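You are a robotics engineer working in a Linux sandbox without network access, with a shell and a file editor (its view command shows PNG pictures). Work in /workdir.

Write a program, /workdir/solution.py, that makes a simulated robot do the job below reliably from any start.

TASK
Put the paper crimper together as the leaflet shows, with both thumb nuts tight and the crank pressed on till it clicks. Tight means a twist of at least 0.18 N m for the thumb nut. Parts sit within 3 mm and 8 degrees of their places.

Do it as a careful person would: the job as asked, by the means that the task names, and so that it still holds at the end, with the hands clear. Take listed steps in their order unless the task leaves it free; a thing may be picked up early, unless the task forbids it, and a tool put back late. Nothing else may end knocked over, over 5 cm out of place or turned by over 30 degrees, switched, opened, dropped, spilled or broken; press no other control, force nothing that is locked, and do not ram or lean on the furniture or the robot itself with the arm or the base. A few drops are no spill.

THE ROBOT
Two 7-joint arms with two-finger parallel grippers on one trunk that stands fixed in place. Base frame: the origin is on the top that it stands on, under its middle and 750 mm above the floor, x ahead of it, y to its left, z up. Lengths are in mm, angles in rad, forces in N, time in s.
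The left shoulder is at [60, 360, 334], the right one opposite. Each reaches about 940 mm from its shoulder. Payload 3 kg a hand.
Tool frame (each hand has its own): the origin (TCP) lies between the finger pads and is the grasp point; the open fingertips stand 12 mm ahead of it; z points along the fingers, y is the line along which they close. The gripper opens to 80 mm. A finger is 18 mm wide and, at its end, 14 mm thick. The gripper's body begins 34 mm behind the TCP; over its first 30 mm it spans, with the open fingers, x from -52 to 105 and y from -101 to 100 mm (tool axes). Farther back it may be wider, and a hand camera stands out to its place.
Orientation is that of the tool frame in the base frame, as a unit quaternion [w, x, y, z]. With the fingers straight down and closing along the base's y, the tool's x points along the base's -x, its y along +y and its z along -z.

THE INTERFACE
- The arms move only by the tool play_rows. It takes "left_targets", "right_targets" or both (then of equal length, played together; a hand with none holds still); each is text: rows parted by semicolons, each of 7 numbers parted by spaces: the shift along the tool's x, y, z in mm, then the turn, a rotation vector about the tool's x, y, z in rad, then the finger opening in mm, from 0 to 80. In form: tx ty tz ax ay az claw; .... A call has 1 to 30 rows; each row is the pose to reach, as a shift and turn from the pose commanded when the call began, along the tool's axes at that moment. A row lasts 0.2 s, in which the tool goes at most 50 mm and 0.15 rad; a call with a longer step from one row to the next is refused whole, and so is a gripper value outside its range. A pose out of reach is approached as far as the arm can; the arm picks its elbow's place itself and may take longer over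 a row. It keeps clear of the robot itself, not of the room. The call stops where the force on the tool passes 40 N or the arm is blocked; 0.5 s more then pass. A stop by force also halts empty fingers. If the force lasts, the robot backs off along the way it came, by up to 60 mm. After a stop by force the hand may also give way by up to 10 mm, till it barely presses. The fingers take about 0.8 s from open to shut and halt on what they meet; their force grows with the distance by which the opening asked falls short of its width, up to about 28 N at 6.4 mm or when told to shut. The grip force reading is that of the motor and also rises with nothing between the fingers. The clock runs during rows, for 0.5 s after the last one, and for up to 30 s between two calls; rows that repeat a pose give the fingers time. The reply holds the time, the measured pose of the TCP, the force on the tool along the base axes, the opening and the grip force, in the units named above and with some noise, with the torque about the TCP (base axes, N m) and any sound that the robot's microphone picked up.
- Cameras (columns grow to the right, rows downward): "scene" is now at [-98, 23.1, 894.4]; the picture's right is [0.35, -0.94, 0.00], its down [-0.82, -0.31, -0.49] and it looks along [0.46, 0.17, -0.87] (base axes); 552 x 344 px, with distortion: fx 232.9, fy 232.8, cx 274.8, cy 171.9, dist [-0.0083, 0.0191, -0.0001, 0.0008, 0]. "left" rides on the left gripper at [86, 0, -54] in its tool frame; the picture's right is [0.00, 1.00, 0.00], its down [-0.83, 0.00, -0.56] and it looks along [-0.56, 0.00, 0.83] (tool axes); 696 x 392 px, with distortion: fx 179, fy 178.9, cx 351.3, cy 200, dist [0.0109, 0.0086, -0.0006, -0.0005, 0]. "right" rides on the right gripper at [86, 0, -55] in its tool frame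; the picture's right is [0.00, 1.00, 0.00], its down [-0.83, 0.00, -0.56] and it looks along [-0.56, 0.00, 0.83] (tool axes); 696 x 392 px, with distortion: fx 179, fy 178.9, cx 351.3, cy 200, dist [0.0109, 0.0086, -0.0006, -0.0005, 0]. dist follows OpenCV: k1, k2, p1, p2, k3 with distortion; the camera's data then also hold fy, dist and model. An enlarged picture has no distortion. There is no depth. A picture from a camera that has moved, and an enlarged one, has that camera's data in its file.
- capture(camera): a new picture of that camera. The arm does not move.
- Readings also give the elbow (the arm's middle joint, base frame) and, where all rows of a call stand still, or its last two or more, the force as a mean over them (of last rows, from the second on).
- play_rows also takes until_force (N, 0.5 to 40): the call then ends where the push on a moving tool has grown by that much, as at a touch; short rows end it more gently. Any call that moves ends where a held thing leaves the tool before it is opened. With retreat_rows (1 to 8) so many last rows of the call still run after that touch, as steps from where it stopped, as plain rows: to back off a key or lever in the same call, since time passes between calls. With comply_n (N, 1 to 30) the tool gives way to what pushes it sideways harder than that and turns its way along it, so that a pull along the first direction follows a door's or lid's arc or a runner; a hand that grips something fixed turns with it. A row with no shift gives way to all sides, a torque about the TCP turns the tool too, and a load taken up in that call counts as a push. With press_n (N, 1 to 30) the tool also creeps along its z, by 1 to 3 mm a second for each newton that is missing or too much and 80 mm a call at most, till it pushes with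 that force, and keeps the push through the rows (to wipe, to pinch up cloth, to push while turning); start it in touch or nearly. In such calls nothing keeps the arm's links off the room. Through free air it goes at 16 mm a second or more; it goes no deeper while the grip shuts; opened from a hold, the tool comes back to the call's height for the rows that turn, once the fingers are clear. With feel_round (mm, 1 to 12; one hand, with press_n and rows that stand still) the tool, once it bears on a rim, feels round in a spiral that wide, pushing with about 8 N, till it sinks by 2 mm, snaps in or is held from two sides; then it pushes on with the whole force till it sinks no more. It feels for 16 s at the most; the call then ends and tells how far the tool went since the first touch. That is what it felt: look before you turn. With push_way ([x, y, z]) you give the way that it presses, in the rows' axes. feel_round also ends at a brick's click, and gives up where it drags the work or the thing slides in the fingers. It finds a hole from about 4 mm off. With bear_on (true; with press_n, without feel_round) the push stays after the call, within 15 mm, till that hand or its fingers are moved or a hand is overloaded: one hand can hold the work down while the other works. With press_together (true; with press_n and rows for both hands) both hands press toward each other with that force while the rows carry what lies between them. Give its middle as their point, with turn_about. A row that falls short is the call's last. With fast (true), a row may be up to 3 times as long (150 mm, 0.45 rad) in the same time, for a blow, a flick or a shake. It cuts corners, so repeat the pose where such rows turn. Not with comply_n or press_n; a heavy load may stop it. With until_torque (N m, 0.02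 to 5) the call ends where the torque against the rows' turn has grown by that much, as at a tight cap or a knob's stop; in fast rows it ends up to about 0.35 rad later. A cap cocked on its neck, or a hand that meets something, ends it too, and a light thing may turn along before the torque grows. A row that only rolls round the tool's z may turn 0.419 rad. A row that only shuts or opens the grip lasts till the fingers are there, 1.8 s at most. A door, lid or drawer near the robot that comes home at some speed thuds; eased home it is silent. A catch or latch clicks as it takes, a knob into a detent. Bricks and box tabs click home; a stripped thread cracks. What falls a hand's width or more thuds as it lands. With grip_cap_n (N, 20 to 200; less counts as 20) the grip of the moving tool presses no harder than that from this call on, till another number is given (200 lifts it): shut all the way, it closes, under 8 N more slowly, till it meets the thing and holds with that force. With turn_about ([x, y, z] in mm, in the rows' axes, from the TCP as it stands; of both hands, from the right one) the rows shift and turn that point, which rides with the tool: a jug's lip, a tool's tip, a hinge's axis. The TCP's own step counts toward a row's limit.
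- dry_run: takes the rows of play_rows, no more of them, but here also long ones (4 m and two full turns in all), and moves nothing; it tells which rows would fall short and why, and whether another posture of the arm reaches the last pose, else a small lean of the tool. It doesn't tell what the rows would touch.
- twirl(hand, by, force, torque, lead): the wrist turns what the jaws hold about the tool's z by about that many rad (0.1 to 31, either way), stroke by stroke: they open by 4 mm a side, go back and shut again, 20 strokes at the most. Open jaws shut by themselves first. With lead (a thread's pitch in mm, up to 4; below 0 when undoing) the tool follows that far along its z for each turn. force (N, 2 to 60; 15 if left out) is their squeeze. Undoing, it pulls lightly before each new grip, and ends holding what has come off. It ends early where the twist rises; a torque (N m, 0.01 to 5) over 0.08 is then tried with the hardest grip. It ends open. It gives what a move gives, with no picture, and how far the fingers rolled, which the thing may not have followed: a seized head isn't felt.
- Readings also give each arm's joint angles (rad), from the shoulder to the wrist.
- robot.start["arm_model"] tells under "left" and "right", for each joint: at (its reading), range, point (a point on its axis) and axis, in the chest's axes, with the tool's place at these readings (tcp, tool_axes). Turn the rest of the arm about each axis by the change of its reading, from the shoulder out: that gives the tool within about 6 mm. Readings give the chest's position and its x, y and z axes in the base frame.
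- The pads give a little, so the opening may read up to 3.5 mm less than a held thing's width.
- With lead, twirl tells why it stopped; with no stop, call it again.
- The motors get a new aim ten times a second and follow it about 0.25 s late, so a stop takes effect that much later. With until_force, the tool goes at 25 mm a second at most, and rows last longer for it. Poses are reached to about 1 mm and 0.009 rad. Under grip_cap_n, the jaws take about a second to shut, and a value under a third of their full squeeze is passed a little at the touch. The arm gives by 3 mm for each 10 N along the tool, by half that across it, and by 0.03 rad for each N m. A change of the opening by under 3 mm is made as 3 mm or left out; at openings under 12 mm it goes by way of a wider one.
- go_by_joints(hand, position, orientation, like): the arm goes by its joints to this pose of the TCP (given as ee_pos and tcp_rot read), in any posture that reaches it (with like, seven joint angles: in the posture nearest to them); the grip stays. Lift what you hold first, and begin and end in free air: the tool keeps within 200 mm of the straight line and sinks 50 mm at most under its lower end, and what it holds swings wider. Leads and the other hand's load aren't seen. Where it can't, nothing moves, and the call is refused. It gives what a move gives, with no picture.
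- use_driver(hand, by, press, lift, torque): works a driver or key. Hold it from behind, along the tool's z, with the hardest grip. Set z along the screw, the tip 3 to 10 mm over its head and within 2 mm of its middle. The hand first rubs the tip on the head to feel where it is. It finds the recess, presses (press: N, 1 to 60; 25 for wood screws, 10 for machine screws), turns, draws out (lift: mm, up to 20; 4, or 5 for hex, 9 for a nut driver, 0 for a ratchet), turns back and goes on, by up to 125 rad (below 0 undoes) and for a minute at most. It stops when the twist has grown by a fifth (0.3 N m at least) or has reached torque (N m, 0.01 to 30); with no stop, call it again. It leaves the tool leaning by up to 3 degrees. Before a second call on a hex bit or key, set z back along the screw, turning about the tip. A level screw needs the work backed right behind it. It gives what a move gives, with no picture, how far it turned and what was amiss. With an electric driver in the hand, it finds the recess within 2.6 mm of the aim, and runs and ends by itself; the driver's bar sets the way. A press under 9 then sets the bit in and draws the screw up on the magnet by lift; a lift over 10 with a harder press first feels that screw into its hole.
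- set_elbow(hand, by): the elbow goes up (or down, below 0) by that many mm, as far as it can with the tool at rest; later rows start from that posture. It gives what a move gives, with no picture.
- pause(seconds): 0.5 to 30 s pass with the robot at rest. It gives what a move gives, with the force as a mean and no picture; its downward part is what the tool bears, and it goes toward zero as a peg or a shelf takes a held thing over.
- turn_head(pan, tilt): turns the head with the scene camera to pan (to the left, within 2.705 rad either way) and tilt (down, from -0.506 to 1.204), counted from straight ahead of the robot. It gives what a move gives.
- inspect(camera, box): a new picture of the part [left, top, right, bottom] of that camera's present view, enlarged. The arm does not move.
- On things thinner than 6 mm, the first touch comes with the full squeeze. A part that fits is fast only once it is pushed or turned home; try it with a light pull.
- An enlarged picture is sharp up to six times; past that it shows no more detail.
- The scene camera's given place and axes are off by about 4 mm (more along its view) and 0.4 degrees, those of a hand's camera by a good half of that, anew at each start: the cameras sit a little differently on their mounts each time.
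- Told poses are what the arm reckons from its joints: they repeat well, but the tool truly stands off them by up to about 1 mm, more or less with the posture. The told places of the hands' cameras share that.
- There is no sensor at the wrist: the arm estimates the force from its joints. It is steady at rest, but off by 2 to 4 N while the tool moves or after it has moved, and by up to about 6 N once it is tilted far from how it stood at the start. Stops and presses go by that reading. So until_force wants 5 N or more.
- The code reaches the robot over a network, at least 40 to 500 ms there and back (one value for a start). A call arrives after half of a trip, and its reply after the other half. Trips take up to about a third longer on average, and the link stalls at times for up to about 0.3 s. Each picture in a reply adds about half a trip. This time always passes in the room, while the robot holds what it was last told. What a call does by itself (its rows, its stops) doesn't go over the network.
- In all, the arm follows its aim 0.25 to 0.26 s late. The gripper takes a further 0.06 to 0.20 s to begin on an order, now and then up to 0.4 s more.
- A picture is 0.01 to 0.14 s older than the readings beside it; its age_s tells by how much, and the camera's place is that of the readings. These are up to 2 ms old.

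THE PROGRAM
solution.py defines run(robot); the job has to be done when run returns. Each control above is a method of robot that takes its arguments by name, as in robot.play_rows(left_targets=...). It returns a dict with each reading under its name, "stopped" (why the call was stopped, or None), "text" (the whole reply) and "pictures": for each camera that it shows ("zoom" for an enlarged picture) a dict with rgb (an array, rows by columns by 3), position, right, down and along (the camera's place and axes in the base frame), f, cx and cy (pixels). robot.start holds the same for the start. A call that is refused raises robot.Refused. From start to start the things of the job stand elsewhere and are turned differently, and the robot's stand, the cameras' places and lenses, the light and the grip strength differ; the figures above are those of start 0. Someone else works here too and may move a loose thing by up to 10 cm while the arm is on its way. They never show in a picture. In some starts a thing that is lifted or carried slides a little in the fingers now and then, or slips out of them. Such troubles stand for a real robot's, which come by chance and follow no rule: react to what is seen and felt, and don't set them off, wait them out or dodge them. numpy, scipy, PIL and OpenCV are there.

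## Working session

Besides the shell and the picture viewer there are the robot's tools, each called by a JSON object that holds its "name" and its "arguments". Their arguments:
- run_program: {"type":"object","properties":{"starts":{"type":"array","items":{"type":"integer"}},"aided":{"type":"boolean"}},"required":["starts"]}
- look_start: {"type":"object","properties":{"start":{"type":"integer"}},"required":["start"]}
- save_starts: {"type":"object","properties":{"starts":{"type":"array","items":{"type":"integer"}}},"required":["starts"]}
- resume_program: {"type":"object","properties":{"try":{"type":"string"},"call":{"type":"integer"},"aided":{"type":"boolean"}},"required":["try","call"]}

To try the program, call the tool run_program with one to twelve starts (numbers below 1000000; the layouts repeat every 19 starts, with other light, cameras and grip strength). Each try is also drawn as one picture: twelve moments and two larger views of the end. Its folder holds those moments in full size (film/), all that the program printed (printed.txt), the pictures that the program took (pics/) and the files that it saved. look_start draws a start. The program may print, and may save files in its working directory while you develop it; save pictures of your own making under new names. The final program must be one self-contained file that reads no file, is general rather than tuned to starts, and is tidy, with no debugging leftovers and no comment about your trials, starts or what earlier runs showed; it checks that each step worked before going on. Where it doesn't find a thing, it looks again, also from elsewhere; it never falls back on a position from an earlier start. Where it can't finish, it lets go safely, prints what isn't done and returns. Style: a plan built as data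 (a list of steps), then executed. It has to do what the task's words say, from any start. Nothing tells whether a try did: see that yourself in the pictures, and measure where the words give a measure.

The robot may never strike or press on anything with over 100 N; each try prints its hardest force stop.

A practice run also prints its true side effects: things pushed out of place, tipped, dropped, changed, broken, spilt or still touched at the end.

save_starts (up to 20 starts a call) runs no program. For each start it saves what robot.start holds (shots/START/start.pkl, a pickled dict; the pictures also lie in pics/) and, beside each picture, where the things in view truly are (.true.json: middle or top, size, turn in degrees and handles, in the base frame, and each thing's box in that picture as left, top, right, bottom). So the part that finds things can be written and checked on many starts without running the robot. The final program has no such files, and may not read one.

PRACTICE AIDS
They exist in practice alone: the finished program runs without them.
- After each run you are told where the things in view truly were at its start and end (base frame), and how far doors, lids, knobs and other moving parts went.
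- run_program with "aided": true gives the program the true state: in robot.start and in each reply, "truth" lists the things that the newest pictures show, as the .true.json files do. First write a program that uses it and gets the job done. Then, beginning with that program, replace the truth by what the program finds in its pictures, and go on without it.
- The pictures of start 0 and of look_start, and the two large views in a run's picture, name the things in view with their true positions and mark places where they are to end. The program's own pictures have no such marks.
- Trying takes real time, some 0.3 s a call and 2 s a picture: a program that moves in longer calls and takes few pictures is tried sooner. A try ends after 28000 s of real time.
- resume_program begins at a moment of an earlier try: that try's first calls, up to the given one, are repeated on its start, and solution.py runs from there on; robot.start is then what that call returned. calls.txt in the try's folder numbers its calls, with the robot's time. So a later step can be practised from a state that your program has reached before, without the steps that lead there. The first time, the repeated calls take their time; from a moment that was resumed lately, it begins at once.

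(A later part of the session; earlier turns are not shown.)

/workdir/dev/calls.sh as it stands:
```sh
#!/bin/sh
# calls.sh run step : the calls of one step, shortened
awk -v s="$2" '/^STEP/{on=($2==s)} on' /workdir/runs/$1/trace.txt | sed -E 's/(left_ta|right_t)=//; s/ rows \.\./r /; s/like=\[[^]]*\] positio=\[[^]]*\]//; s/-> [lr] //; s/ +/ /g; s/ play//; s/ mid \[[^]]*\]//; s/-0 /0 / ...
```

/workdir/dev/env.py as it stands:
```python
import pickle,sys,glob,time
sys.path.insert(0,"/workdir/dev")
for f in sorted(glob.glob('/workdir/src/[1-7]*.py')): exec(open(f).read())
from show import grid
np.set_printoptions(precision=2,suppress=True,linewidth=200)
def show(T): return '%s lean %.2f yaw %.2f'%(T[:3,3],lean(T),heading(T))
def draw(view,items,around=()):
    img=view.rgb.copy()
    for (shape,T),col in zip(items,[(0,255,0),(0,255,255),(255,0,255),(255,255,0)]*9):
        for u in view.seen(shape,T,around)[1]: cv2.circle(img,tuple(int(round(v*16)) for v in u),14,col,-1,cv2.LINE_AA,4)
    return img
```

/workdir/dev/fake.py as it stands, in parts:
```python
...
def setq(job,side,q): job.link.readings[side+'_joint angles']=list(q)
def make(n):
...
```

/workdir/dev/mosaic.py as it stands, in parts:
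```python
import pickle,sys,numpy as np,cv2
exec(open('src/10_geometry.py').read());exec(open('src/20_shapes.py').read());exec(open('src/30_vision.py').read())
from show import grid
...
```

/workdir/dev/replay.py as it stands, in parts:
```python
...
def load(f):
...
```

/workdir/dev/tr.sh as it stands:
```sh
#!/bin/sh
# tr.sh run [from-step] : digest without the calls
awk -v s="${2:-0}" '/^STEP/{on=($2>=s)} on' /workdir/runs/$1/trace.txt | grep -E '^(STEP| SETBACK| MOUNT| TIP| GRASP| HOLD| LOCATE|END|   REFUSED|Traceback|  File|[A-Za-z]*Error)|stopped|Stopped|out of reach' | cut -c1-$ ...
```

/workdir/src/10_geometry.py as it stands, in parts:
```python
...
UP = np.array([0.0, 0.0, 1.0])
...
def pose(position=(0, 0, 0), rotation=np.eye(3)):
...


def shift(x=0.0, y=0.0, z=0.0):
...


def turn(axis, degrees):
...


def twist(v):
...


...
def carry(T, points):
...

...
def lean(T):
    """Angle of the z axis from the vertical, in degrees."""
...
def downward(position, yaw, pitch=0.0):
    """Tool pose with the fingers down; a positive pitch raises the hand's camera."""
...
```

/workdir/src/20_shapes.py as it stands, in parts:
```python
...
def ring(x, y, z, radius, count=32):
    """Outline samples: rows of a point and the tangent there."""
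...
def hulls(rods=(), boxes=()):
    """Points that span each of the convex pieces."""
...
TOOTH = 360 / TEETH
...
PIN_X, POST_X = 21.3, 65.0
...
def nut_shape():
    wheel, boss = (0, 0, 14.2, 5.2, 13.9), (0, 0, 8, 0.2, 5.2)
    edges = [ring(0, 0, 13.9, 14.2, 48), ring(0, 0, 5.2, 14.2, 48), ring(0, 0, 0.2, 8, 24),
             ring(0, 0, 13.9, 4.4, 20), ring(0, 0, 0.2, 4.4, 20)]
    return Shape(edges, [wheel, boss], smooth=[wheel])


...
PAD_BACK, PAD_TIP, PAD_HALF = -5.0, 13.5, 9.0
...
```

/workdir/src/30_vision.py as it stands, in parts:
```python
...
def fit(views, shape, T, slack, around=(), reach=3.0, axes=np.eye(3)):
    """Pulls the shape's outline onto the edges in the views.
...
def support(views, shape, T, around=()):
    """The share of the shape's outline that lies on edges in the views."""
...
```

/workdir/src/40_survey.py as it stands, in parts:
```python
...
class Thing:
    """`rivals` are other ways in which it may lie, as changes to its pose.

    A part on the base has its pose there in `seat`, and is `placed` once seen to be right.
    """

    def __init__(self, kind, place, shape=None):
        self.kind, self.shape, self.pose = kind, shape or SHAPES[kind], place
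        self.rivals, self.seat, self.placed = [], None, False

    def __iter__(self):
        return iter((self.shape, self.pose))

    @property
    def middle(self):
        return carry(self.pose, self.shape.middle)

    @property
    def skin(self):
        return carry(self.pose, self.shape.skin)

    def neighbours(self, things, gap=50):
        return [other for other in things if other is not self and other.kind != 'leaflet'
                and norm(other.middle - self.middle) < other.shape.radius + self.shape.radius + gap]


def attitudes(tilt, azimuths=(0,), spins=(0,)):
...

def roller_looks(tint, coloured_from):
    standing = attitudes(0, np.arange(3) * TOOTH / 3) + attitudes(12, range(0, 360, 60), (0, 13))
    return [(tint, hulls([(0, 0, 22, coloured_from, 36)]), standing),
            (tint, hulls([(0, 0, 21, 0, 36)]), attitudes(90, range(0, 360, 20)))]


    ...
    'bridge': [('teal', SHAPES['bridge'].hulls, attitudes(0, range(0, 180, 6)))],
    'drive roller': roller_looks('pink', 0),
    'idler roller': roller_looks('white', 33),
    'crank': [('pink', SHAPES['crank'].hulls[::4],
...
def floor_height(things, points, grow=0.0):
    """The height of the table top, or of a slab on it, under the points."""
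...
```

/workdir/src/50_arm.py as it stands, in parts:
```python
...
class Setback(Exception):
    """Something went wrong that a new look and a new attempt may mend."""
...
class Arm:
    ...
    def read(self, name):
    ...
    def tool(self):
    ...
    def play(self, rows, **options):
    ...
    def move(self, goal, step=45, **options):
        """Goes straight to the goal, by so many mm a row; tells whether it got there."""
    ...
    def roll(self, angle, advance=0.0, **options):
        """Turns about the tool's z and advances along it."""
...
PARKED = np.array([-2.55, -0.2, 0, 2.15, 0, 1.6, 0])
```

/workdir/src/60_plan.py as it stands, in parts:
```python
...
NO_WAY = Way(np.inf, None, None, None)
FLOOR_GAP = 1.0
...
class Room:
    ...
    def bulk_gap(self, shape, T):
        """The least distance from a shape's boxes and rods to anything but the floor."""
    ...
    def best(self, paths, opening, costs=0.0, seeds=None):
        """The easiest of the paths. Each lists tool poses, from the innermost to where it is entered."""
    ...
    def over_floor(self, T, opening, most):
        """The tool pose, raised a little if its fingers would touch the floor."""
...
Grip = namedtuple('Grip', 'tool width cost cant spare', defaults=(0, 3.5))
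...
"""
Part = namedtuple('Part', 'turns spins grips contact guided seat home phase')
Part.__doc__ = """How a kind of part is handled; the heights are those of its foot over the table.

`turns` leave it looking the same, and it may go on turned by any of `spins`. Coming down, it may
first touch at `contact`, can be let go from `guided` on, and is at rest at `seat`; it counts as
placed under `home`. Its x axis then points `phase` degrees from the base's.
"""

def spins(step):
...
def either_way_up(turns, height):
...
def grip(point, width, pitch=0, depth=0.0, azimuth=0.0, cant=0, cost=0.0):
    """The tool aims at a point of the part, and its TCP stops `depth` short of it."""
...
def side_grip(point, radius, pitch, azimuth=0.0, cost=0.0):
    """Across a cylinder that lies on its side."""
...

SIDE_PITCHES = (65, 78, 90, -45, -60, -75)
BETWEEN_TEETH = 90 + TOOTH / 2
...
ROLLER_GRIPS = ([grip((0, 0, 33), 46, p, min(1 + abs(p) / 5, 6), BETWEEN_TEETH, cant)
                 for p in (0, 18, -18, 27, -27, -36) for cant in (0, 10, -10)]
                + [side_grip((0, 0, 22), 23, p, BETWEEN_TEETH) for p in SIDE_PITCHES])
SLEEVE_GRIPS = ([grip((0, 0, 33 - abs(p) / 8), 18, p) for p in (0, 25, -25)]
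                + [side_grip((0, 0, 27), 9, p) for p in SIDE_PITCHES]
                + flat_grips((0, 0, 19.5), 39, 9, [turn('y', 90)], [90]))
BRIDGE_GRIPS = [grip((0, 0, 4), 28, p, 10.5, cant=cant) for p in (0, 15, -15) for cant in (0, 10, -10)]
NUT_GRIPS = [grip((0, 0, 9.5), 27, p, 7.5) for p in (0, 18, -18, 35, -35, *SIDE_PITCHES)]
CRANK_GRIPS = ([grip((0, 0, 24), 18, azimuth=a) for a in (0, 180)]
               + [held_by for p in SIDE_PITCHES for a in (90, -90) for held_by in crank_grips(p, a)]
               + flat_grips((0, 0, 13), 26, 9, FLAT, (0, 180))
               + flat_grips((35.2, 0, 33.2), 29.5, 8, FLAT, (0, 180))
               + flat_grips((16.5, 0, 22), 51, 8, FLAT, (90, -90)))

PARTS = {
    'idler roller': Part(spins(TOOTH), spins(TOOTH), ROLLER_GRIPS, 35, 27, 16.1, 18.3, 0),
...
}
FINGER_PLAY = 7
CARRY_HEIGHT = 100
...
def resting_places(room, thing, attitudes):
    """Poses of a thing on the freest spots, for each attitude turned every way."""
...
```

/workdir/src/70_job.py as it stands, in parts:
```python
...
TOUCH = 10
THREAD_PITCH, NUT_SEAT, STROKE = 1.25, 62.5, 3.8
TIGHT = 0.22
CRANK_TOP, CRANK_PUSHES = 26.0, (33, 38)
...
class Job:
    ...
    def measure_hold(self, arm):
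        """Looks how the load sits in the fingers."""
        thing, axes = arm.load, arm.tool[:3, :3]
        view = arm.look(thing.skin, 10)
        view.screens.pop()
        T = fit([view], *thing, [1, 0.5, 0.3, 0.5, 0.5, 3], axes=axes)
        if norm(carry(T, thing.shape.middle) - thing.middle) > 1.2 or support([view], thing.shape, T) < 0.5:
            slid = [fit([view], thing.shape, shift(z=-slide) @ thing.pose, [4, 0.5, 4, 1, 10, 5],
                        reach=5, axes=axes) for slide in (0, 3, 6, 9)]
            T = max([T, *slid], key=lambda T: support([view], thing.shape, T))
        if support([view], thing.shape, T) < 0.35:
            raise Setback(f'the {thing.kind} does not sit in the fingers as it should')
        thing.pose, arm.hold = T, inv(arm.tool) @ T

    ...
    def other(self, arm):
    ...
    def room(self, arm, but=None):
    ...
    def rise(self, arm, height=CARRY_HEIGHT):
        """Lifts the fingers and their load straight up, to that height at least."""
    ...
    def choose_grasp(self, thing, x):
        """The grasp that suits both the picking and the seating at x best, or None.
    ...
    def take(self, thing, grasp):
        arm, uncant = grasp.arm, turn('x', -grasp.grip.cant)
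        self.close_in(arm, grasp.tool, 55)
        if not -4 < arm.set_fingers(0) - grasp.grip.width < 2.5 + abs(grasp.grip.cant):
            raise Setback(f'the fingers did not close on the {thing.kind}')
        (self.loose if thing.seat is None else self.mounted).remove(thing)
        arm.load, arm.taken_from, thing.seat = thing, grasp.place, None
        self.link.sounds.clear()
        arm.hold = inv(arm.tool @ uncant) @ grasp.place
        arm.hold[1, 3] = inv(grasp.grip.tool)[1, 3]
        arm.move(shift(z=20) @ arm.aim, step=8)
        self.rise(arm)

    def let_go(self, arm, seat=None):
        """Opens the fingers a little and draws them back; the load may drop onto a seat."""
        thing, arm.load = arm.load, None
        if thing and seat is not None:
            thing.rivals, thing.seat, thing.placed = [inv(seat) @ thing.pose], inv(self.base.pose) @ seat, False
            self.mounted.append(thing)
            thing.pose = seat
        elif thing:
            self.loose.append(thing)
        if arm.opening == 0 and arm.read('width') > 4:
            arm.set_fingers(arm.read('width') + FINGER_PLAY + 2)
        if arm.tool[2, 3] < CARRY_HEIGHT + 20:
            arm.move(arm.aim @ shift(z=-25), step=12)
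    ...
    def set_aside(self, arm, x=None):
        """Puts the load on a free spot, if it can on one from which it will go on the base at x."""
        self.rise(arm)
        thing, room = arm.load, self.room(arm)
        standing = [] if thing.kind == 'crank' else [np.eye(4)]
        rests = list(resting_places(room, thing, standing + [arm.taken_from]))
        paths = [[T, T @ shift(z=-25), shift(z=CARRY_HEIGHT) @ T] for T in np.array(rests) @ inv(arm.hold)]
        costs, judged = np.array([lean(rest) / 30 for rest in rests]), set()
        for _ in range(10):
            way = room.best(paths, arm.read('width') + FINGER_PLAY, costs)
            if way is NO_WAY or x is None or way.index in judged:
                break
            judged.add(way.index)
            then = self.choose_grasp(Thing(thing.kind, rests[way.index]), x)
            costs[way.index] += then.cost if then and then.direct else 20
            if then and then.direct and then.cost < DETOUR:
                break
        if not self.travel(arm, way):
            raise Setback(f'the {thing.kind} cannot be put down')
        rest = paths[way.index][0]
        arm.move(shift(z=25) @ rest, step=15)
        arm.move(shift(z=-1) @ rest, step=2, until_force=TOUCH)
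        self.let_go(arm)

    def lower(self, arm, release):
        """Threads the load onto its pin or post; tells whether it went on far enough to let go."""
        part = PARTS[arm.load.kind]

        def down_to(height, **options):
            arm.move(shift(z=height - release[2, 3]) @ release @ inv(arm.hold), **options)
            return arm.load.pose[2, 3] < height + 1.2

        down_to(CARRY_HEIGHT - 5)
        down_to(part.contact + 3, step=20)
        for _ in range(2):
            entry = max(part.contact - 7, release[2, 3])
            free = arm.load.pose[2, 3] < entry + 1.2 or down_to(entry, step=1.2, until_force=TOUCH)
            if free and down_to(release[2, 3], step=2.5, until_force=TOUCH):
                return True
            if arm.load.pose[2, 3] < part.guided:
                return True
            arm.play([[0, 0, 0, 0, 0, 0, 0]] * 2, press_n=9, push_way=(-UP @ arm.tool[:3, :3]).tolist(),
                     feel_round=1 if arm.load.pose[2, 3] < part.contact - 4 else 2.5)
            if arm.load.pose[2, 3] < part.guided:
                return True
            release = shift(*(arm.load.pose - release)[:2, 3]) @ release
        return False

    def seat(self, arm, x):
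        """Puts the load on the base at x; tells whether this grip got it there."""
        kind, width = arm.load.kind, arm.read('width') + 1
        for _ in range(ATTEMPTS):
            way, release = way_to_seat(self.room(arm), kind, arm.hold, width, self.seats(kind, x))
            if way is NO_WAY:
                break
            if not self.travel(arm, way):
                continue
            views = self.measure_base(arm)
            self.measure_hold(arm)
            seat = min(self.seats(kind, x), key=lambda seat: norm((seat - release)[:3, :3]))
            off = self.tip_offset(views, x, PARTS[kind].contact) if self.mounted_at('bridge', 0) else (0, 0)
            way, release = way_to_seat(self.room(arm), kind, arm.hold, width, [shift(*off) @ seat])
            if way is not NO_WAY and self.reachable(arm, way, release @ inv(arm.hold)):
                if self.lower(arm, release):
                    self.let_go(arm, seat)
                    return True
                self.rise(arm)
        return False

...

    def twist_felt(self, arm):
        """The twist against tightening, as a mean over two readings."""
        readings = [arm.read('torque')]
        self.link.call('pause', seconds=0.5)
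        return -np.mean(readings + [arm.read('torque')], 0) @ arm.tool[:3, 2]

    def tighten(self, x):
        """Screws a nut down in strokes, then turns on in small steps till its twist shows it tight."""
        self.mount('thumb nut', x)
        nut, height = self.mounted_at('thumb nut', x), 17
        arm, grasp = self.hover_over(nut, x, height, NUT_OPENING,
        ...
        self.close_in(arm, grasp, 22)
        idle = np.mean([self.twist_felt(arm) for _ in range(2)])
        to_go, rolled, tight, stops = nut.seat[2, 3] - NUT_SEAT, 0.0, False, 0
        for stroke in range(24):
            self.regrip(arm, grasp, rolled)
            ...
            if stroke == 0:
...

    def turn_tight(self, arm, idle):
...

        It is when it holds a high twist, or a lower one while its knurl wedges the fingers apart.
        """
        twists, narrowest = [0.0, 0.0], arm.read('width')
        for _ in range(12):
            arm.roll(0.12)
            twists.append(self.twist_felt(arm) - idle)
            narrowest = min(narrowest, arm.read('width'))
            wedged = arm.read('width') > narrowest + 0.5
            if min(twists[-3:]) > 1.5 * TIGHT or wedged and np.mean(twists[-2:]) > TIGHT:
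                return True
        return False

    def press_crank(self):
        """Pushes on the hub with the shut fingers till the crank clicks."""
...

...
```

```bash
cd /workdir && python3 - <<'EOF'
p='src/20_shapes.py'; s=open(p).read()
s=s.replace("(0, 0, 14.2, 5.2, 13.9)","(0, 0, 14.3, 5.2, 13.9)").replace("ring(0, 0, 13.9, 14.2, 48), ring(0, 0, 5.2, 14.2, 48)","ring(0, 0, 13.9, 14.3, 48), ring(0, 0, 5.2, 14.3, 48)")
open(p,'w').write(s)
p='src/70_job.py'; s=open(p).read()
a=s.index("        T = fit([view], *thing, [1, 0.5, 0.3, 0.5, 0.5, 3], axes=axes)"); b=s.index("        if support([view], thing.shape, T) < 0.35:")
s=s[:a]+'''        fits = [fit([view], thing.shape, shift(z=-slide) @ thing.pose, [3, 0.5, 3, 1, 10, 5],
                    reach=reach, axes=axes) for slide, reach in ((0, 2), (0, 5), (3, 5), (6, 5), (9, 5))]
        T = max(fits, key=lambda T: support([view], thing.shape, T))
'''+s[b:]
s=s.replace('''        (self.loose if thing.seat is None else self.mounted).remove(thing)
        arm.load, arm.taken_from, thing.seat = thing, grasp.place, None
        self.link.sounds.clear()
        arm.hold = inv(arm.tool @ uncant) @ grasp.place
        arm.hold[1, 3] = inv(grasp.grip.tool)[1, 3]
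        arm.move(shift(z=20) @ arm.aim, step=8)
        self.rise(arm)
''','''        (self.loose if thing.seat is None else self.mounted).remove(thing)
        arm.load, arm.taken_from, seat, thing.seat = thing, grasp.place, thing.seat, None
        self.link.sounds.clear()
        arm.hold = inv(arm.tool @ uncant) @ grasp.place
        arm.hold[1, 3] = inv(grasp.grip.tool)[1, 3]
        if seat is None:
            arm.move(shift(z=20) @ arm.aim, step=8)
        elif not self.comes_off(arm):
            self.let_go(arm, self.base.pose @ seat)
            raise Setback(f'the {thing.kind} is caught on the base')
        self.rise(arm)

    def comes_off(self, arm):
        """Draws the load off the base with a light pull; one that is caught stays where it is."""
        here = arm.aim
        if arm.move(shift(z=20) @ here, step=2, until_force=TOUCH):
            return True
        arm.move(here)
        return False
''')
s=s.replace('''            if arm.load.pose[2, 3] < part.guided:
                return True
            arm.play([[0, 0, 0, 0, 0, 0, 0]] * 2, press_n=9, push_way=(-UP @ arm.tool[:3, :3]).tolist(),
                     feel_round=1 if arm.load.pose[2, 3] < part.contact - 4 else 2.5)
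            if arm.load.pose[2, 3] < part.guided:
                return True
''','''            blocked = arm.load.pose[2, 3]
            if blocked < part.guided:
                return True
            arm.play([[0, 0, 0, 0, 0, 0, 0]] * 2, press_n=9, push_way=(-UP @ arm.tool[:3, :3]).tolist(),
                     feel_round=1 if blocked < part.contact - 4 else 2.5)
            if arm.load.pose[2, 3] < max(part.guided, min(blocked - 2.5, release[2, 3] + 3.5)):
                return True
''')
s=s.replace('''                if self.lower(arm, release):
                    self.let_go(arm, seat)''','''                if self.lower(arm, release) or not self.comes_off(arm):
                    self.let_go(arm, seat)''')
s=s.replace('''        paths = [[T, T @ shift(z=-25), shift(z=CARRY_HEIGHT) @ T] for T in np.array(rests) @ inv(arm.hold)]
''','''        opening = arm.read('width') + FINGER_PLAY
        releases = [room.over_floor(rest @ inv(arm.hold), opening, 6) for rest in rests]
        paths = [[T, T @ shift(z=-25), shift(z=CARRY_HEIGHT) @ T] for T in releases]
''').replace("way = room.best(paths, arm.read('width') + FINGER_PLAY, costs)","way = room.best(paths, opening, costs)")
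open(p,'w').write(s)
EOF
for s in 4 8 9 12 13 16 17; do for k in 9 11; do echo "== $s $k"; sh dev/calls.sh 031_start$s $k 300 | grep -E "^ [0-9]+ t" | awk '/until_t|press_n/{n++; next} {print}' | grep -E " 0.12 0 |paus" | sed -E 's/.*(0\.12 0|paus).* Tz ([-0-9.]+) w ([0-9.]+).*/\2(\3)/' | tr '\n' ' '; echo; sh dev/calls.sh 031_start$s $k 300 | grep -E "until_t" | sed -E 's/.* ([-0-9.]+)\] F.* Tz ([-0-9.]+) w ([0-9.]+) *(.{0,18}).*/z\1 \2 \3 \4;/; s/..stopped in row/STOP/' | tr '\n' ' '; echo; done; done
```

```text
== 4 9
0.06(36.4) 0.07(36.4) 0.41(26.2) 0.16(26.2) 0.08(26.9) -0.02(26.9) 0.29(27.3) 0.23(27.3) -0.12(26.9) -0.31(26.9) -0.08(26.2) -0.08(26.2) -0.04(25.5) 0.0(25.5) 0.45(25.5) 0.15(25.5) 0.31(26.2) 0.09(26.2) 0.19(26.9) 0.09(26.9) 0.22(27.3) 0.14(27.3) 0.25(26.9) 0.07(26.9) -0.08(26.2) -0.19(26.2) 0.35(25.9) 0.25(25.9) 0.33(26.9) 0.16(26.9) 0.21(27.3) 0.2(26.9) 0.0(26.9) -0.09(26.9) -0.16(26.6) -0.14(26.6) -0.07(25.9) -0.19(25.5) 0.53(25.5) 0.38(25.5) 0.31(26.2) 0.18(26.2) 
z84.2 -0.03 25.5 ; z84.4 -0.07 25.5 STOP 3; z83.7 -0.03 25.5 ; z83.4 -0.08 25.5 ; z83.4 -0.14 25.5 STOP 3; z82.3 -0.05 25.5 ; z81.5 0.11 25.5 ; z81.4 0.02 25.5 STOP 4; z80.7 -0.1 25.5 ; z79.5 -0.09 25.5 ; z79.1 -0.08 25.5 ; z78.9 0.19 26.2 STOP 4; z78.3 0.2 25.5 STOP 2; 
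== 4 11
0.02(35.7) 0.01(35.7) 0.13(26.9) 0.07(26.9) -0.02(26.2) -0.06(26.2) 0.09(25.5) 0.12(25.2) 0.46(25.5) 0.19(25.5) 0.52(25.5) 0.36(25.5) 0.41(26.2) 0.4(26.2) 
z84.7 0.06 25.5 ; z83.5 -0.08 25.5 ; z83.8 0.05 25.2 ; z82.5 0.01 25.5 ; z82.0 0.11 25.5 ; z81.3 0.01 25.5 ; z80.2 0.05 25.5 ; z79.3 -0.03 25.5 ; z79.0 -0.21 25.5 STOP 8; 
== 8 9
0.15(34.2) 0.15(34.2) -0.09(26.7) -0.17(26.4) -0.19(25.8) -0.27(25.5) 0.28(25.5) 0.02(25.2) 0.44(25.5) 0.19(25.5) 0.58(25.5) 0.33(25.5) 0.39(26.4) 0.23(26.4) 
z83.7 -0.06 25.2 ; z82.1 -0.07 25.2 ; z82.6 -0.06 25.2 ; z81.2 -0.01 25.2 ; z80.2 -0.05 25.2 ; z79.5 -0.08 25.2 ; z78.3 -0.01 25.2 ; z77.9 0.11 25.2 ; z78.1 -0.25 25.2 STOP 8; 
== 8 11
0.05(35.7) 0.05(35.7) 0.12(27.0) 0.02(27.0) -0.15(26.7) -0.11(26.7) -0.23(25.8) -0.24(25.8) 0.23(25.5) 0.24(25.2) 0.47(25.5) 0.22(25.5) 0.39(26.1) 0.27(26.1) 
z82.7 0.04 25.5 ; z82.8 -0.07 25.2 ; z82.0 -0.06 25.2 ; z81.6 0.04 25.2 ; z80.5 -0.1 25.2 ; z79.8 0.11 25.2 ; z78.8 0.05 25.2 ; z77.7 0.08 25.2 ; z77.1 0.1 25.5 STOP 9; 
== 9 9
0.12(36.6) 0.12(36.6) 0.52(25.5) 0.25(25.5) 0.44(26.5) 0.29(26.5) 
z84.2 -0.07 25.3 ; z83.2 -0.1 25.3 ; z82.3 -0.13 25.3 ; z81.9 -0.04 25.3 ; z80.9 -0.09 25.3 ; z80.5 -0.14 25.3 ; z79.4 -0.09 25.3 ; z79.3 -0.03 25.3 ; z78.5 -0.25 25.3 STOP 1; 
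== 9 11
-0.11(34.3) -0.11(34.3) 0.09(25.3) 0.08(25.3) 0.31(25.3) 0.12(25.3) 0.34(25.8) 0.09(25.8) -0.04(26.7) 0.02(26.7) 0.03(27.1) -0.16(27.1) -0.14(27.1) -0.19(27.1) -0.17(26.9) -0.37(26.9) -0.21(26.0) -0.37(26.0) 0.14(25.3) 0.05(25.3) 0.49(26.0) 0.32(26.0) 
z83.3 -0.23 27.1 ; z82.7 -0.1 25.3 ; z82.0 -0.12 25.3 ; z82.0 -0.25 25.3 ; z81.0 -0.06 25.3 STOP 7; z81.2 -0.24 25.3 ; z80.4 -0.18 25.3 ; z79.3 -0.32 25.3 ; z78.7 -0.14 25.3 ; z78.0 -0.35 25.3 STOP 4; 
== 12 9
-0.19(34.3) -0.2(34.3) 0.24(26.9) 0.04(26.9) 0.1(27.2) -0.03(27.2) 0.22(26.9) 0.12(26.9) 0.0(26.5) 0.01(26.2) -0.04(25.5) -0.09(25.5) 0.44(25.5) 0.32(25.5) 0.75(25.5) 0.56(25.5) 0.43(26.2) 0.14(26.2) 
z83.5 0.03 25.5 ; z83.3 0.12 25.5 ; z82.3 -0.13 25.5 ; z81.4 0.06 25.5 ; z80.6 -0.09 25.5 ; z80.2 -0.08 25.5 STOP 3; z80.0 0.0 25.5 ; z79.4 -0.02 25.5 ; z78.2 0.02 25.5 ; z77.8 -0.13 25.2 STOP 6; 
== 12 11
0.02(34.3) 0.01(34.3) 0.14(26.9) -0.02(26.9) -0.02(26.2) -0.05(26.2) -0.09(25.5) -0.12(25.5) 0.51(25.5) 0.36(25.5) 0.58(25.5) 0.41(25.5) 0.55(26.2) 0.25(26.2) 
z84.1 -0.13 25.2 ; z82.8 -0.1 25.2 ; z81.9 0.04 25.2 ; z81.1 0.02 25.2 ; z80.4 0.14 25.2 ; z79.7 0.06 25.2 ; z78.9 0.14 25.2 ; z78.4 0.17 25.2 ; z78.0 -0.16 25.5 STOP 9; 
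== 13 9
0.15(36.0) 0.16(36.0) 0.8(25.5) 0.53(25.5) 0.52(26.2) 0.34(26.2) 
z83.8 0.04 25.2 ; z82.7 0.26 25.2 ; z81.9 0.13 25.2 ; z81.9 0.16 25.2 ; z80.4 0.21 25.2 ; z79.7 0.12 25.2 ; z78.8 0.11 25.2 ; z78.2 0.02 25.2 ; z77.6 0.03 25.5 STOP 1; 
== 13 11
-0.01(34.2) 0.0(34.2) 0.12(27.0) 0.1(27.0) 0.21(26.5) 0.04(26.5) 0.03(25.8) 0.01(25.8) 0.41(25.2) 0.22(25.2) 0.63(25.5) 0.37(25.5) 0.56(25.8) 0.23(25.8) 
z83.2 0.12 25.2 ; z82.4 0.08 25.2 ; z82.2 0.14 25.2 ; z81.8 -0.1 25.2 ; z80.7 -0.04 25.2 ; z79.8 -0.03 25.2 ; z79.3 0.06 25.2 ; z78.4 0.03 25.2 ; z77.9 -0.26 25.2 STOP 9; 
== 16 9
-0.01(34.5) -0.01(34.5) -0.24(26.1) -0.19(26.1) 0.15(25.5) 0.0(25.5) 0.42(25.5) 0.15(25.5) 0.25(26.4) 0.11(26.4) 
z84.5 -0.24 27.3 ; z82.9 -0.09 27.0 ; z82.2 0.01 25.5 ; z81.2 -0.05 25.5 ; z80.6 -0.14 25.5 ; z80.4 -0.1 25.5 ; z79.3 -0.1 25.5 ; z78.6 -0.15 25.5 ; z78.3 -0.11 26.4 STOP 1; 
== 16 11
-0.1(36.5) -0.1(36.5) 0.33(25.5) 0.27(25.5) 0.35(26.4) 0.28(26.4) 
z84.8 -0.13 25.5 ; z83.8 -0.04 25.5 ; z82.6 -0.13 25.5 ; z81.5 -0.06 25.5 ; z81.9 -0.06 25.5 ; z81.1 -0.04 25.5 ; z80.4 -0.06 25.5 ; z79.4 -0.17 25.5 ; z78.8 -0.01 25.5 STOP 1; 
== 17 9
0.03(34.2) 0.02(34.2) 0.08(27.0) -0.11(27.0) -0.02(26.9) -0.07(26.7) -0.12(25.9) -0.23(25.9) 0.25(25.3) 0.13(25.3) 0.53(25.3) 0.2(25.3) 0.72(25.6) 0.41(25.8) 0.44(26.6) 0.17(26.6) 
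z85.3 -0.06 27.0 ; z84.6 -0.02 26.9 ; z83.6 -0.05 25.3 ; z83.3 0.0 25.3 ; z82.4 -0.03 25.3 ; z81.3 -0.02 25.3 ; z80.5 -0.06 25.3 ; z79.3 -0.12 25.3 ; z79.3 -0.38 25.3 STOP 1; 
== 17 11
0.08(35.2) 0.08(35.2) 0.06(27.0) 0.08(27.0) 0.13(27.0) 0.1(27.0) 0.01(27.0) 0.01(27.0) 0.08(27.0) 0.1(27.0) 0.1(27.0) 0.1(27.0) 0.06(27.0) 0.08(27.0) 0.1(27.0) 0.11(27.0) -0.01(27.0) -0.01(27.0) 0.04(27.0) -0.03(27.0) 0.07(27.0) 0.07(27.0) -0.06(27.0) -0.05(27.0) 0.1(27.0) 0.1(27.0) 0.4(26.7) 0.25(26.7) 0.43(27.0) 0.12(27.0) 0.44(27.0) 0.3(27.0) 0.08(26.9) -0.11(26.7) 0.1(25.9) -0.18(25.8) 0.51(25.3) 0.26(25.3) 0.63(25.3) 0.41(25.3) 0.71(25.6) 0.5(25.6) 0.42(26.4) 0.28(26.4) 
z83.4 0.04 25.3 ; z82.8 0.09 25.3 ; z82.0 0.07 25.3 ; z81.1 0.14 25.3 STOP 6; z81.2 0.0 27.0 ; z80.9 0.17 26.9 ; z80.3 0.05 25.3 ; z79.1 0.11 25.3 ; z78.5 0.07 25.3 STOP 8; z77.9 0.21 25.3 STOP 5; 
```

```bash
cd /workdir && sh dev/tr.sh 031_start16 3 200 | sed -n 1,22p; grep -A12 STOCK runs/031_start16/trace.txt | sed -n '14,60p' | grep -E "STOCK|idler|nut" | cut -c1-200; echo; grep -A12 STOCK runs/031_start17/trace.txt | sed -n '14,60p' | grep -E "STOCK|drive|sleeve" | cut -c1-200;  grep -A12 STOCK runs/031_start13/trace.txt | grep -E "STOCK|nut" | cut -c1-200; grep -B12 -A3 "SETBACK the sleeve" runs/031_start17/trace.txt | cut -c1-200
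```

```text
STEP 3 idler roller on the white pin call 38 t 56.2
 GRASP idler roller ('right', 'grip', [1], 'w', 46, 'cant', 10, 'cost 1.3', 'direct', True, '[229.58 384.31  34.  ]', '[-0.05  0.15 -0.99]') 0.6s
 LOCATE o004_idler_roller True [228.87 380.98   7.01] lean 0.0 yaw 129.5 moved [-1.56 -2.99  6.99] sup 0.78 mid [228.9 381.   31.1] TRUE [229.0, 381.0, 30.0] yaw -24.0 tilt 0  0.3s
 LOCATE o005_bridge True [309.45 294.69  19.19] lean 0.0 yaw 89.6 moved [ 0.62 -0.74  1.34] sup 0.71 mid [309.5 294.7  23.2] TRUE [310.0, 295.0, 22.0] yaw -90.0 tilt 0  0.4s
 GRASP idler roller ('right', 'grip', [0], 'w', 46, 'cant', 0, 'cost 1.1', 'direct', True, '[228.87 380.98  41.01]', '[-0. -0. -1.]') 0.3s
   49 t77 play right_t=4 rows ..13.07 17.73 -96.23 -0.05 -0.04 -0.03 53 -> r [245.1, 375.3, 183.6] F [-0.2, -0.9, 0.3] Tz -0.11 w 53.1 ['right hand out of reach, approached as far as the arm can: row 
 GRASP idler roller ('right', 'grip', [6], 'w', 46, 'cant', 0, 'cost 1.2', 'direct', True, '[230.29 381.    44.38]', '[-0.31 -0.01 -0.95]') 0.4s
   59 t93 play right_t=8 rows ..175.48 78.29 -54.77 0.28 -0.01 0.78 0 -> r [275.6, 185.5, 136.7] F [-0.8, 0.4, -2.0] Tz -0.17 w 8.7 ['stopped in row 4 (right hand): the held thing left the tool; the c
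 SETBACK the idler roller is no longer in the hand
 GRASP idler roller ('right', 'grip', [0], 'w', 46, 'cant', 0, 'cost 0.5', 'direct', True, '[253.74 232.6   40.04]', '[ 0.   -0.01 -1.  ]') 0.4s
 LOCATE o007_idler_roller True [254.66 231.8    5.49] lean 0.0 yaw 16.2 moved [ 0.89 -0.53 -0.55] sup 0.84 mid [254.7 231.8  29.6] TRUE [256.0, 233.0, 30.0] yaw -86.0 tilt 0  0.3s
 LOCATE o008_bridge True [310.35 294.47  17.62] lean 0.0 yaw 89.6 moved [ 1.47 -1.   -0.21] sup 0.61 mid [310.3 294.5  21.6] TRUE [310.0, 295.0, 22.0] yaw -90.0 tilt 0  0.4s
 GRASP idler roller ('right', 'grip', [0], 'w', 46, 'cant', 0, 'cost 0.1', 'direct', True, '[254.66 231.8   39.49]', '[-0. -0. -1.]') 0.2s
 LOCATE o009_base True [308.06  95.47  -0.17] lean 0.0 yaw 83.6 moved [-0.13  0.33 -0.17] sup 0.79 mid [308.1  95.5  37.6] TRUE [309.0, 96.0, 38.0] yaw 84.0 tilt 0  0.1s
 HOLD o010_held shift [ 0.97  1.55 -1.75] turn [ 0.05  0.01 -0.24] sup 0.84 [305.53  72.56 101.44] lean 0.2 yaw 31.6 mid [305.5  72.5 125.5] TRUE [306.0, 73.0, 125.0] yaw -148.0 tilt 0
 LOCATE o011_base True [308.15  95.41   0.01] lean 0.0 yaw 83.4 moved [ 0.09 -0.06  0.01] sup 0.72 mid [308.1  95.4  37.8] TRUE [309.0, 96.0, 38.0] yaw 84.0 tilt 0  0.1s
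 LOCATE o012_idler_roller True [305.76  74.62  17.01] lean 0.0 yaw 31.8 moved [0.05 0.37 0.9 ] sup 0.85 mid [305.8  74.6  41.1] TRUE [307.0, 76.0, 41.0] yaw -148.0 tilt 0 onbase [-20.93  -0.01  17.  ]
STEP 4 drive roller on the pink pin call 106 t 151.9
 GRASP drive roller ('right', 'grip', [6], 'w', 46, 'cant', 0, 'cost 1.2', 'direct', True, '[373.94 359.35  41.68]', '[ 0.08  0.05 -1.  ]') 0.2s
 LOCATE o013_drive_roller True [366.44 358.29   4.09] lean 13.8 yaw 8.8 moved [-0.39 -1.36 -0.87] sup 0.70 mid [374.  358.3  34.8] TRUE [374.0, 359.0, 36.0] yaw 163.0 tilt 14  0.3s
 LOCATE o014_bridge True [307.68 294.61  18.63] lean 0.0 yaw 89.6 moved [-2.67  0.14  1.02] sup 0.57 mid [307.7 294.6  22.6] TRUE [310.0, 295.0, 22.0] yaw -90.0 tilt 0  0.0s
 GRASP drive roller ('right', 'grip', [6], 'w', 46, 'cant', 0, 'cost 1.2', 'direct', True, '[373.99 358.06  40.72]', '[ 0.07  0.05 -1.  ]') 0.2s
 STOCK o006_survey missing []
      idler roller [253.77 232.32   6.04] lean 0.5 yaw 16.4 mid [253.7 232.5  30.1] TRUE [256.0, 233.0, 30.0] yaw -86.0 tilt 0
      thumb nut [ 270.49 -202.72    4.37] lean 34.2 yaw -90.0 mid [ 270.5 -206.7   10.2] TRUE [273.0, -204.0, 10.0] yaw 61.0 tilt 36
      thumb nut [ 319.51 -202.64    4.33] lean 33.5 yaw -90.0 mid [ 319.5 -206.5   10.2] TRUE [321.0, -204.0, 10.0] yaw -54.0 tilt 35
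 STOCK o047_survey missing []
      thumb nut [ 318.6  -185.67   19.58] lean 87.6 yaw 8.1 mid [ 325.5 -184.4   19.9] TRUE [328.0, -182.0, 19.0] yaw -76.0 tilt 90
      idler roller [304.44  73.87  16.42] lean 0.2 yaw 31.5 mid [304.4  73.9  40.5] TRUE [306.0, 74.0, 41.0] yaw -147.0 tilt 0
      thumb nut [299.08  30.59  62.25] lean 0.2 yaw -6.9 mid [299.1  30.6  69.3] TRUE [301.0, 32.0, 70.0] yaw 118.0 tilt 0

 STOCK o010_survey missing []
      drive roller [303.57 316.54   5.93] lean 0.2 yaw 15.1 mid [303.5 316.6  37.5] TRUE [305.0, 318.0, 38.0] yaw -113.0 tilt 0
      sleeve [ 248.44 -186.99    5.39] lean 3.5 yaw 0.0 mid [ 249.6 -187.4   24.9] TRUE [251.0, -188.0, 26.0] yaw 141.0 tilt 0
      sleeve [ 356.43 -145.25    5.37] lean 1.5 yaw 0.0 mid [ 356.8 -145.6   24.9] TRUE [358.0, -146.0, 26.0] yaw 38.0 tilt 0
 STOCK o019_survey missing []
      sleeve [ 356.67 -145.2     5.37] lean 1.3 yaw 0.0 mid [ 356.9 -145.6   24.9] TRUE [358.0, -146.0, 26.0] yaw 38.0 tilt 0
      sleeve [ 239.35 -264.56    6.06] lean 81.3 yaw 29.4 mid [ 255.9 -254.7    9. ] TRUE [256.0, -256.0, 8.0] yaw 116.0 tilt 90
      drive roller [307.04  72.25  15.69] lean 0.4 yaw -23.0 mid [307.1  72.   47.3] TRUE [308.0, 74.0, 49.0] yaw -74.0 tilt 0
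 STOCK o001_survey missing []
      thumb nut [ 276.73 -296.11    5.7 ] lean 3.5 yaw -0.0 mid [ 276.6 -296.5   12.7] TRUE [278.0, -299.0, 13.0] yaw 168.0 tilt 0
      thumb nut [ 288.2  -138.4     5.69] lean 3.8 yaw 0.1 mid [ 288.6 -138.7   12.7] TRUE [290.0, -140.0, 13.0] yaw -166.0 tilt 0
 STOCK o042_survey missing []
      thumb nut [ 294.49 -158.7     5.69] lean 4.0 yaw 0.1 mid [ 294.8 -159.1   12.7] TRUE [295.0, -159.0, 13.0] yaw -165.0 tilt 0
      thumb nut [265.92  54.75  60.99] lean 0.1 yaw 66.6 mid [265.9  54.8  68. ] TRUE [265.0, 54.0, 70.0] yaw 78.0 tilt 0
 LOCATE o017_sleeve True [ 249.92 -188.05    5.59] lean 0.0 yaw -0.0 moved [ 1.48 -1.06  0.2 ] sup 0.83 mid [ 249.9 -188.1   25.1] TRUE [251.0, -188.0, 26.0] yaw 141.0 tilt 0  0.1s
 LOCATE o018_crank True [ 292.49 -223.6     7.81] lean 89.7 yaw 69.2 moved [ 0.05 -0.72  0.72] sup 0.74 mid [ 320.9 -216.3   10.3] TRUE [322.0, -216.0, 11.0] yaw 69.0 tilt 90  0.4s
 GRASP sleeve ('left', 'grip', [1], 'w', 18, 'cant', 0, 'cost 1.6', 'direct', True, '[ 249.92 -188.05   35.47]', '[-0.11  0.41 -0.91]') 3.4s
   131 t190 play left_ta=2 rows ..0 0 0 0 0 0 25 -> l [249.1, -187.7, 123.7] F [-1.1, -0.8, 0.0] Tz 0.19 w 24.6 
   132 t192 go_b like=[1.25, 0.73, -0.0, 1.49, -0.02, 1.35, -0.05] positio=[260.31, -226.83, 120.29] -> l [259.6, -226.7, 120.5] F [-0.4, 0.9, -1.0] Tz -0.02 w 24.6 
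   134 dry_run 
   135 t193 play left_ta=1 rows ..0 -0 40 0 0 -0 25 -> l [256.3, -211.3, 84.9] F [-1.0, -1.0, 0.2] Tz 0.03 w 24.6 
   136 t196 play left_ta=13 rows ..-0 0 55.44 -0 0 0 25 until_f=10 -> l [250.4, -188.2, 33.7] F [-0.5, -1.3, 1.7] Tz 0.06 w 24.6 
   137 t197 play left_ta=2 rows ..0 0 0 0 0 0 0 -> l [250.1, -188.1, 33.7] F [-0.5, -1.0, 1.5] Tz -0.03 w 17.1 
   138 t199 play left_ta=3 rows ..8.45 -0 -18.13 -0 0 -0 0 -> l [249.6, -187.3, 53.6] F [-1.0, -0.2, -2.1] Tz 0.01 w 17.1 
   139 t200 play left_ta=3 rows ..31.23 -0 -66.98 0 0 -0 0 -> l [249.8, -187.4, 127.5] F [-0.5, -1.7, -1.2] Tz 0.05 w 10.9 
   140 t201 go_b like=[0.78, -0.09, 0.02, 2.76, -0.38, 0.85, -0.41] positio=[302.8, 159.1, 128.11] -> l [249.8, -187.7, 127.5] F [-0.3, -1.5, -0.9] Tz 0.08 w 0.0 ['stopped (left hand): the held thing 
 SETBACK the sleeve is no longer in the hand
   141 t204 go_b like=[-0.06, -0.6, 0.0, 2.42, 0.0, 1.32, -0.01] positio=[429.95, 380.72, 418.52] -> l [429.3, 380.6, 418.5] F [-0.2, -1.4, 1.2] Tz 0.15 w 0.0 
   142 t206 go_b like=[-0.9, -0.6, 0.0, 2.42, 0.0, 1.32, 0.0] positio=[290.36, 650.18, 418.52] -> l [290.2, 650.3, 418.0] F [0.9, -2.7, 0.4] Tz 0.05 w 0.0 
   143 t209 go_b like=[-2.55, -0.2, 0.0, 2.15, 0.0, 1.6, 0.0] positio=[-275.16, 585.22, 368.41] -> l [-275.8, 584.9, 368.6] F [1.3, -1.4, 0.3] Tz -0.03 w 0.0 
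```

```bash
cd /workdir && python3 - <<'EOF'
p='src/40_survey.py'; s=open(p).read()
s=s.replace('''def roller_looks(tint, coloured_from):
    standing = attitudes(0, np.arange(3) * TOOTH / 3) + attitudes(12, range(0, 360, 60), (0, 13))
    return [(tint, hulls([(0, 0, 22, coloured_from, 36)]), standing),
            (tint, hulls([(0, 0, 21, 0, 36)]), attitudes(90, range(0, 360, 20)))]
''','''def roller_looks(tint, coloured_from, tilt_on_shaft):
    standing = attitudes(0, np.arange(3) * TOOTH / 3) + attitudes(12, range(0, 360, 60), (0, 13))
    fallen = attitudes(90, range(0, 360, 20)) + attitudes(tilt_on_shaft, range(0, 360, 30))
    return [(tint, hulls([(0, 0, 22, coloured_from, 36)]), standing),
            (tint, hulls([(0, 0, 21, 0, 36)]), fallen)]
''').replace("roller_looks('pink', 0)","roller_looks('pink', 0, 127)").replace("roller_looks('white', 33)","roller_looks('white', 33, 149)")
open(p,'w').write(s)

p='src/60_plan.py'; s=open(p).read()
s=s.replace("""Part = namedtuple('Part', 'turns spins grips contact guided seat home phase')""","""Part = namedtuple('Part', 'turns spins grips tilts contact guided seat home phase')""")
s=s.replace("""`turns` leave it looking the same, and it may go on turned by any of `spins`. Coming down, it may
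first touch at `contact`, can be let go from `guided` on, and is at rest at `seat`; it counts as
placed under `home`. Its x axis then points `phase` degrees from the base's.
""","""`turns` leave it looking the same, and it may go on turned by any of `spins`. It can be put down on
the table at any of the `tilts`. Coming down on the base, it may first touch at `contact`, can be
let go from `guided` on, and is at rest at `seat`; it counts as placed under `home`. Its x axis
then points `phase` degrees from the base's.
""")
s=s.replace('''SIDE_PITCHES = (65''','''def upside_down_grip(height, width, slant):
    """With the pads' lowest corners on a part that lies on its head, to turn it onto its rim."""
    tool = downward((0, 0, height - FLOOR_GAP), 0, 180 + slant)
    return Grip(tool @ shift(x=np.sign(slant) * PAD_HALF, z=-PAD_TIP), width, 3)


SIDE_PITCHES = (65''')
s=s.replace("[side_grip((0, 0, 22), 23, p, BETWEEN_TEETH) for p in SIDE_PITCHES])","[side_grip((0, 0, 22), 23, p, BETWEEN_TEETH) for p in (*SIDE_PITCHES, 120, -110)])")
s=s.replace("""NUT_GRIPS = [grip((0, 0, 9.5), 27, p, 7.5) for p in (0, 18, -18, 35, -35, *SIDE_PITCHES)]""","""NUT_GRIPS = ([grip((0, 0, 9.5), 27, p, 7.5) for p in (0, 18, -18, 35, -35, *SIDE_PITCHES)]
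             + [upside_down_grip(14, 27, slant) for slant in (-28, 52)])""")
a=s.index("PARTS = {"); b=s.index("FINGER_PLAY = 7")
s=s[:a]+'''ROLLER = Part(spins(TOOTH), spins(TOOTH), ROLLER_GRIPS, (0, 90, -90), 35, 27, 16.1, 18.3, 0)
PARTS = {
    'idler roller': ROLLER,
    'drive roller': ROLLER._replace(contact=52.1, phase=TOOTH / 2),
    'sleeve': Part(either_way_up(spins(15), 39), spins(15), SLEEVE_GRIPS, (0,),
                   75, 60, 15.5, 17.7, 0),
    'bridge': Part(either_way_up(spins(180), 8), spins(180), BRIDGE_GRIPS, (0,),
                   79.3, 60, 54.5, 56.5, 0),
    'thumb nut': Part(spins(15), spins(15), NUT_GRIPS, (0, 98, -98), 75, 72, 70.7, 72.5, 0),
    'crank': Part(spins(360), spins(TOOTH), CRANK_GRIPS, (), 79.3, 75.5, 65.3, 77, TOOTH / 2),
}
'''+s[b:]
open(p,'w').write(s)

p='src/70_job.py'; s=open(p).read()
s=s.replace('''        standing = [] if thing.kind == 'crank' else [np.eye(4)]
        rests = list(resting_places(room, thing, standing + [arm.taken_from]))
''','''        across = np.r_[0, 0, 0, inv(arm.hold)[:3, 1]]
        tilted = [twist(np.radians(tilt) * across) for tilt in PARTS[thing.kind].tilts]
        rests = list(resting_places(room, thing, tilted + [arm.taken_from]))
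''')
a=s.index("    def twist_felt(self, arm):"); b=s.index("    def tighten(self, x):")
s=s[:a]+s[b:]
s=s.replace("        idle = np.mean([self.twist_felt(arm) for _ in range(2)])\n","        idle = arm.twist_felt\n")
a=s.index("        twists, narrowest = [0.0, 0.0], arm.read('width')"); b=s.index("    def press_crank(self):")
s=s[:a]+'''        twists, narrowest = [0.0, 0.0], arm.read('width')
        for _ in range(12):
            arm.roll(0.12)
            twists.append(arm.twist_felt - idle)
            narrowest = min(narrowest, arm.read('width'))
            wedged = arm.read('width') > narrowest + 0.6
            if min(twists[-3:]) > TIGHT or wedged and max(twists[-2:]) > TIGHT:
                return True
        return False

'''+s[b:]
s=s.replace('''It is when it holds a high twist, or a lower one while its knurl wedges the fingers apart.''','''It is when it holds a high twist for three steps, or till its knurl wedges the fingers apart.''')
s=s.replace("TIGHT = 0.22","TIGHT = 0.3")
open(p,'w').write(s)
p='src/50_arm.py'; s=open(p).read()
s=s.replace('''    @property
    def parked(self):''','''    @property
    def twist_felt(self):
        """The torque against a roll about the tool's z."""
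        return -np.dot(self.read('torque'), self.tool[:3, 2])

    @property
    def parked(self):''')
open(p,'w').write(s)
EOF
cat > dev/t18.py <<'EOF'
exec(open('dev/fake.py').read())
# odd rests: plan the whole chain of regrasps
class Stop(Exception): pass
def desc(g,kind):
    return '%s g%d pitch %.0f k%.1f'%(g.arm.side[0],[i for i,h in enumerate(PARTS[kind].grips) if h is g.grip][0],np.degrees(np.arcsin(g.tool[2,0])),g.cost)
rng=np.random.default_rng(int(sys.argv[1]))
for rep in range(int(sys.argv[2])):
  for kind,tilt,x in (('thumb nut',180,POST_X),('thumb nut',90,POST_X),('idler roller',149,-PIN_X),('drive roller',127,PIN_X),('drive roller',90,PIN_X)):
    n=rng.integers(19); job=make(n); t0=time.time()
    th=next(t for t in job.loose if t.kind==kind); room=job.room(job.arms['left'],but=th)
    while True:
        R=turn('z',rng.uniform(0,360))@turn('y',tilt); c=np.r_[th.middle[:2]+rng.normal(0,40,2),0]; fl=floor_height(room.things,c,25)
        if fl!=floor_height(room.things,c,-25): continue
        T=pose(c-carry(R,th.shape.middle)*[1,1,0]+(fl-carry(R,th.shape.skin)[:,2].min())*UP)@R
        if room.bulk_gap(th.shape,T)>1: break
    th.pose=T; out='%d %s %d at %s:'%(n,kind,tilt,th.middle.round())
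    for r in range(4):
        g=job.choose_grasp(th,x)
        if g is None: out+=' NONE'; break
        arm=g.arm; setq(job,arm.side,g.way.posture); setq(job,job.other(arm).side,PARKED); out+=' '+desc(g,kind)
        if g.direct: out+=' direct'; break
        job.loose.remove(th); arm.load=th; arm.hold=inv(g.tool)@g.place; arm.taken_from=g.place; job.link.readings[arm.side+'_width']=g.grip.width
        job.rise=lambda a:None
        def tr(arm,way): raise Stop(way)
        job.travel=tr
        try: job.set_aside(arm,x)
        except Stop as e: w=e.args[0]
        arm.load=None; job.loose.append(th)
        if w is NO_WAY: out+=' NOREST'; break
        th.pose=shift(z=-CARRY_HEIGHT)@w.goal@arm.hold; out+=' ->%s lean %.0f;'%(th.middle.round(),lean(th.pose))
    print(out,'%.0fs'%(time.time()-t0),flush=True)
EOF
export OMP_NUM_THREADS=1 OPENBLAS_NUM_THREADS=1; timeout 500 python3 dev/t18.py 1 3 > /tmp/a.txt 2>&1 & timeout 500 python3 dev/t18.py 2 3 > /tmp/b.txt 2>&1; wait; cat /tmp/a.txt /tmp/b.txt
```

```text
8 thumb nut 180 at [ 365. -144.   13.]: NONE 0s
9 thumb nut 90 at [ 389. -293.   14.]: r g4 pitch 55 k1.5 direct 0s
8 idler roller 149 at [175. 285.  23.]: NONE 0s
14 drive roller 127 at [129.  96.  22.]: r g23 pitch 52 k7.9 ->[185.  -7.  24.] lean 90; r g16 pitch 54 k2.5 direct 2s
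5 drive roller 90 at [245. 182.  30.]: r g24 pitch 30 k10.2 ->[170.  37.  24.] lean 90; l g17 pitch 54 k4.3 direct 6s
10 thumb nut 180 at [ 196. -173.   13.]: NONE 0s
8 thumb nut 90 at [ 335. -155.   20.]: NONE 0s
12 idler roller 149 at [184. 248.  23.]: NONE 0s
7 drive roller 127 at [280. 191.  28.]: r g25 pitch 17 k8.2 ->[170.  97.  24.] lean 90; r g24 pitch 30 k8.4 ->[185.  37.  24.] lean 90; r g20 pitch -0 k7.9 ->[170.  97.  24.] lean 90; r g20 pitch -0 k7.9 ->[290. 245.  30.] lean 90; 30s
5 drive roller 90 at [220. 184.  30.]: r g21 pitch 45 k9.2 ->[230. 186.  30.] lean 90; l g15 pitch 54 k2.2 direct 7s
13 thumb nut 180 at [ 265. -337.    7.]: l g11 pitch -28 k11.2 NOREST 0s
14 thumb nut 90 at [ 378. -213.   20.]: l g6 pitch -12 k2.9 direct 1s
5 idler roller 149 at [ 94. 236.  23.]: NONE 0s
14 drive roller 127 at [214. 125.  22.]: r g25 pitch 17 k8.2 ->[170.  97.  24.] lean 90; l g15 pitch 54 k1.9 direct 5s
16 drive roller 90 at [394. 365.  24.]: NONE 0s
15 thumb nut 180 at [ 396. -320.    7.]: r g11 pitch -28 k10.6 ->[185.  -7.  16.] lean 98; l g9 pitch 38 k2.9 direct 2s
4 thumb nut 90 at [ 292. -290.   14.]: l g6 pitch -12 k2.4 direct 1s
17 idler roller 149 at [184. 380.  23.]: NONE 0s
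17 drive roller 127 at [297. 284.  28.]: r g25 pitch 17 k9.4 ->[185.  52.  24.] lean 90; l g15 pitch 54 k1.9 direct 5s
6 drive roller 90 at [204. 346.  30.]: NONE 0s
3 thumb nut 180 at [ 448. -177.    7.]: r g11 pitch -28 k10.1 ->[170.  -7.  16.] lean 98; r g7 pitch -8 k3.4 direct 4s
6 thumb nut 90 at [ 320. -163.   20.]: l g5 pitch -25 k4.3 direct 1s
8 idler roller 149 at [178. 268.  23.]: NONE 0s
14 drive roller 127 at [158. 208.  22.]: r g23 pitch 52 k8.0 ->[185.  -7.  24.] lean 90; r g16 pitch 54 k2.5 direct 2s
5 drive roller 90 at [229. 202.  30.]: r g24 pitch 30 k8.4 ->[230. 186.  30.] lean 90; r g25 pitch -20 k8.8 ->[170. -37.  24.] lean 90; l g20 pitch -0 k8.3 ->[170.  37.  24.] lean 90; l g20 pitch -0 k9.0 ->[170.  37.  24.] lean 90; 21s
16 thumb nut 180 at [ 251. -225.    7.]: l g11 pitch -28 k9.5 ->[185.  52.  21.] lean 98; r g5 pitch -33 k3.3 direct 5s
15 thumb nut 90 at [ 389. -226.   20.]: NONE 0s
12 idler roller 149 at [307. 296.  29.]: NONE 0s
10 drive roller 127 at [135. 216.  22.]: r g24 pitch -7 k8.6 ->[170.  52.  22.] lean 127; r g25 pitch 17 k8.3 ->[ 335. -260.   24.] lean 90; l g24 pitch 30 k9.3 ->[ 230. -260.   24.] lean 90; l g24 pitch 30 k8.4 ->[ 335. -260.   24.] lean 90; 21s
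8 drive roller 90 at [269. 209.  30.]: NONE 0s
```

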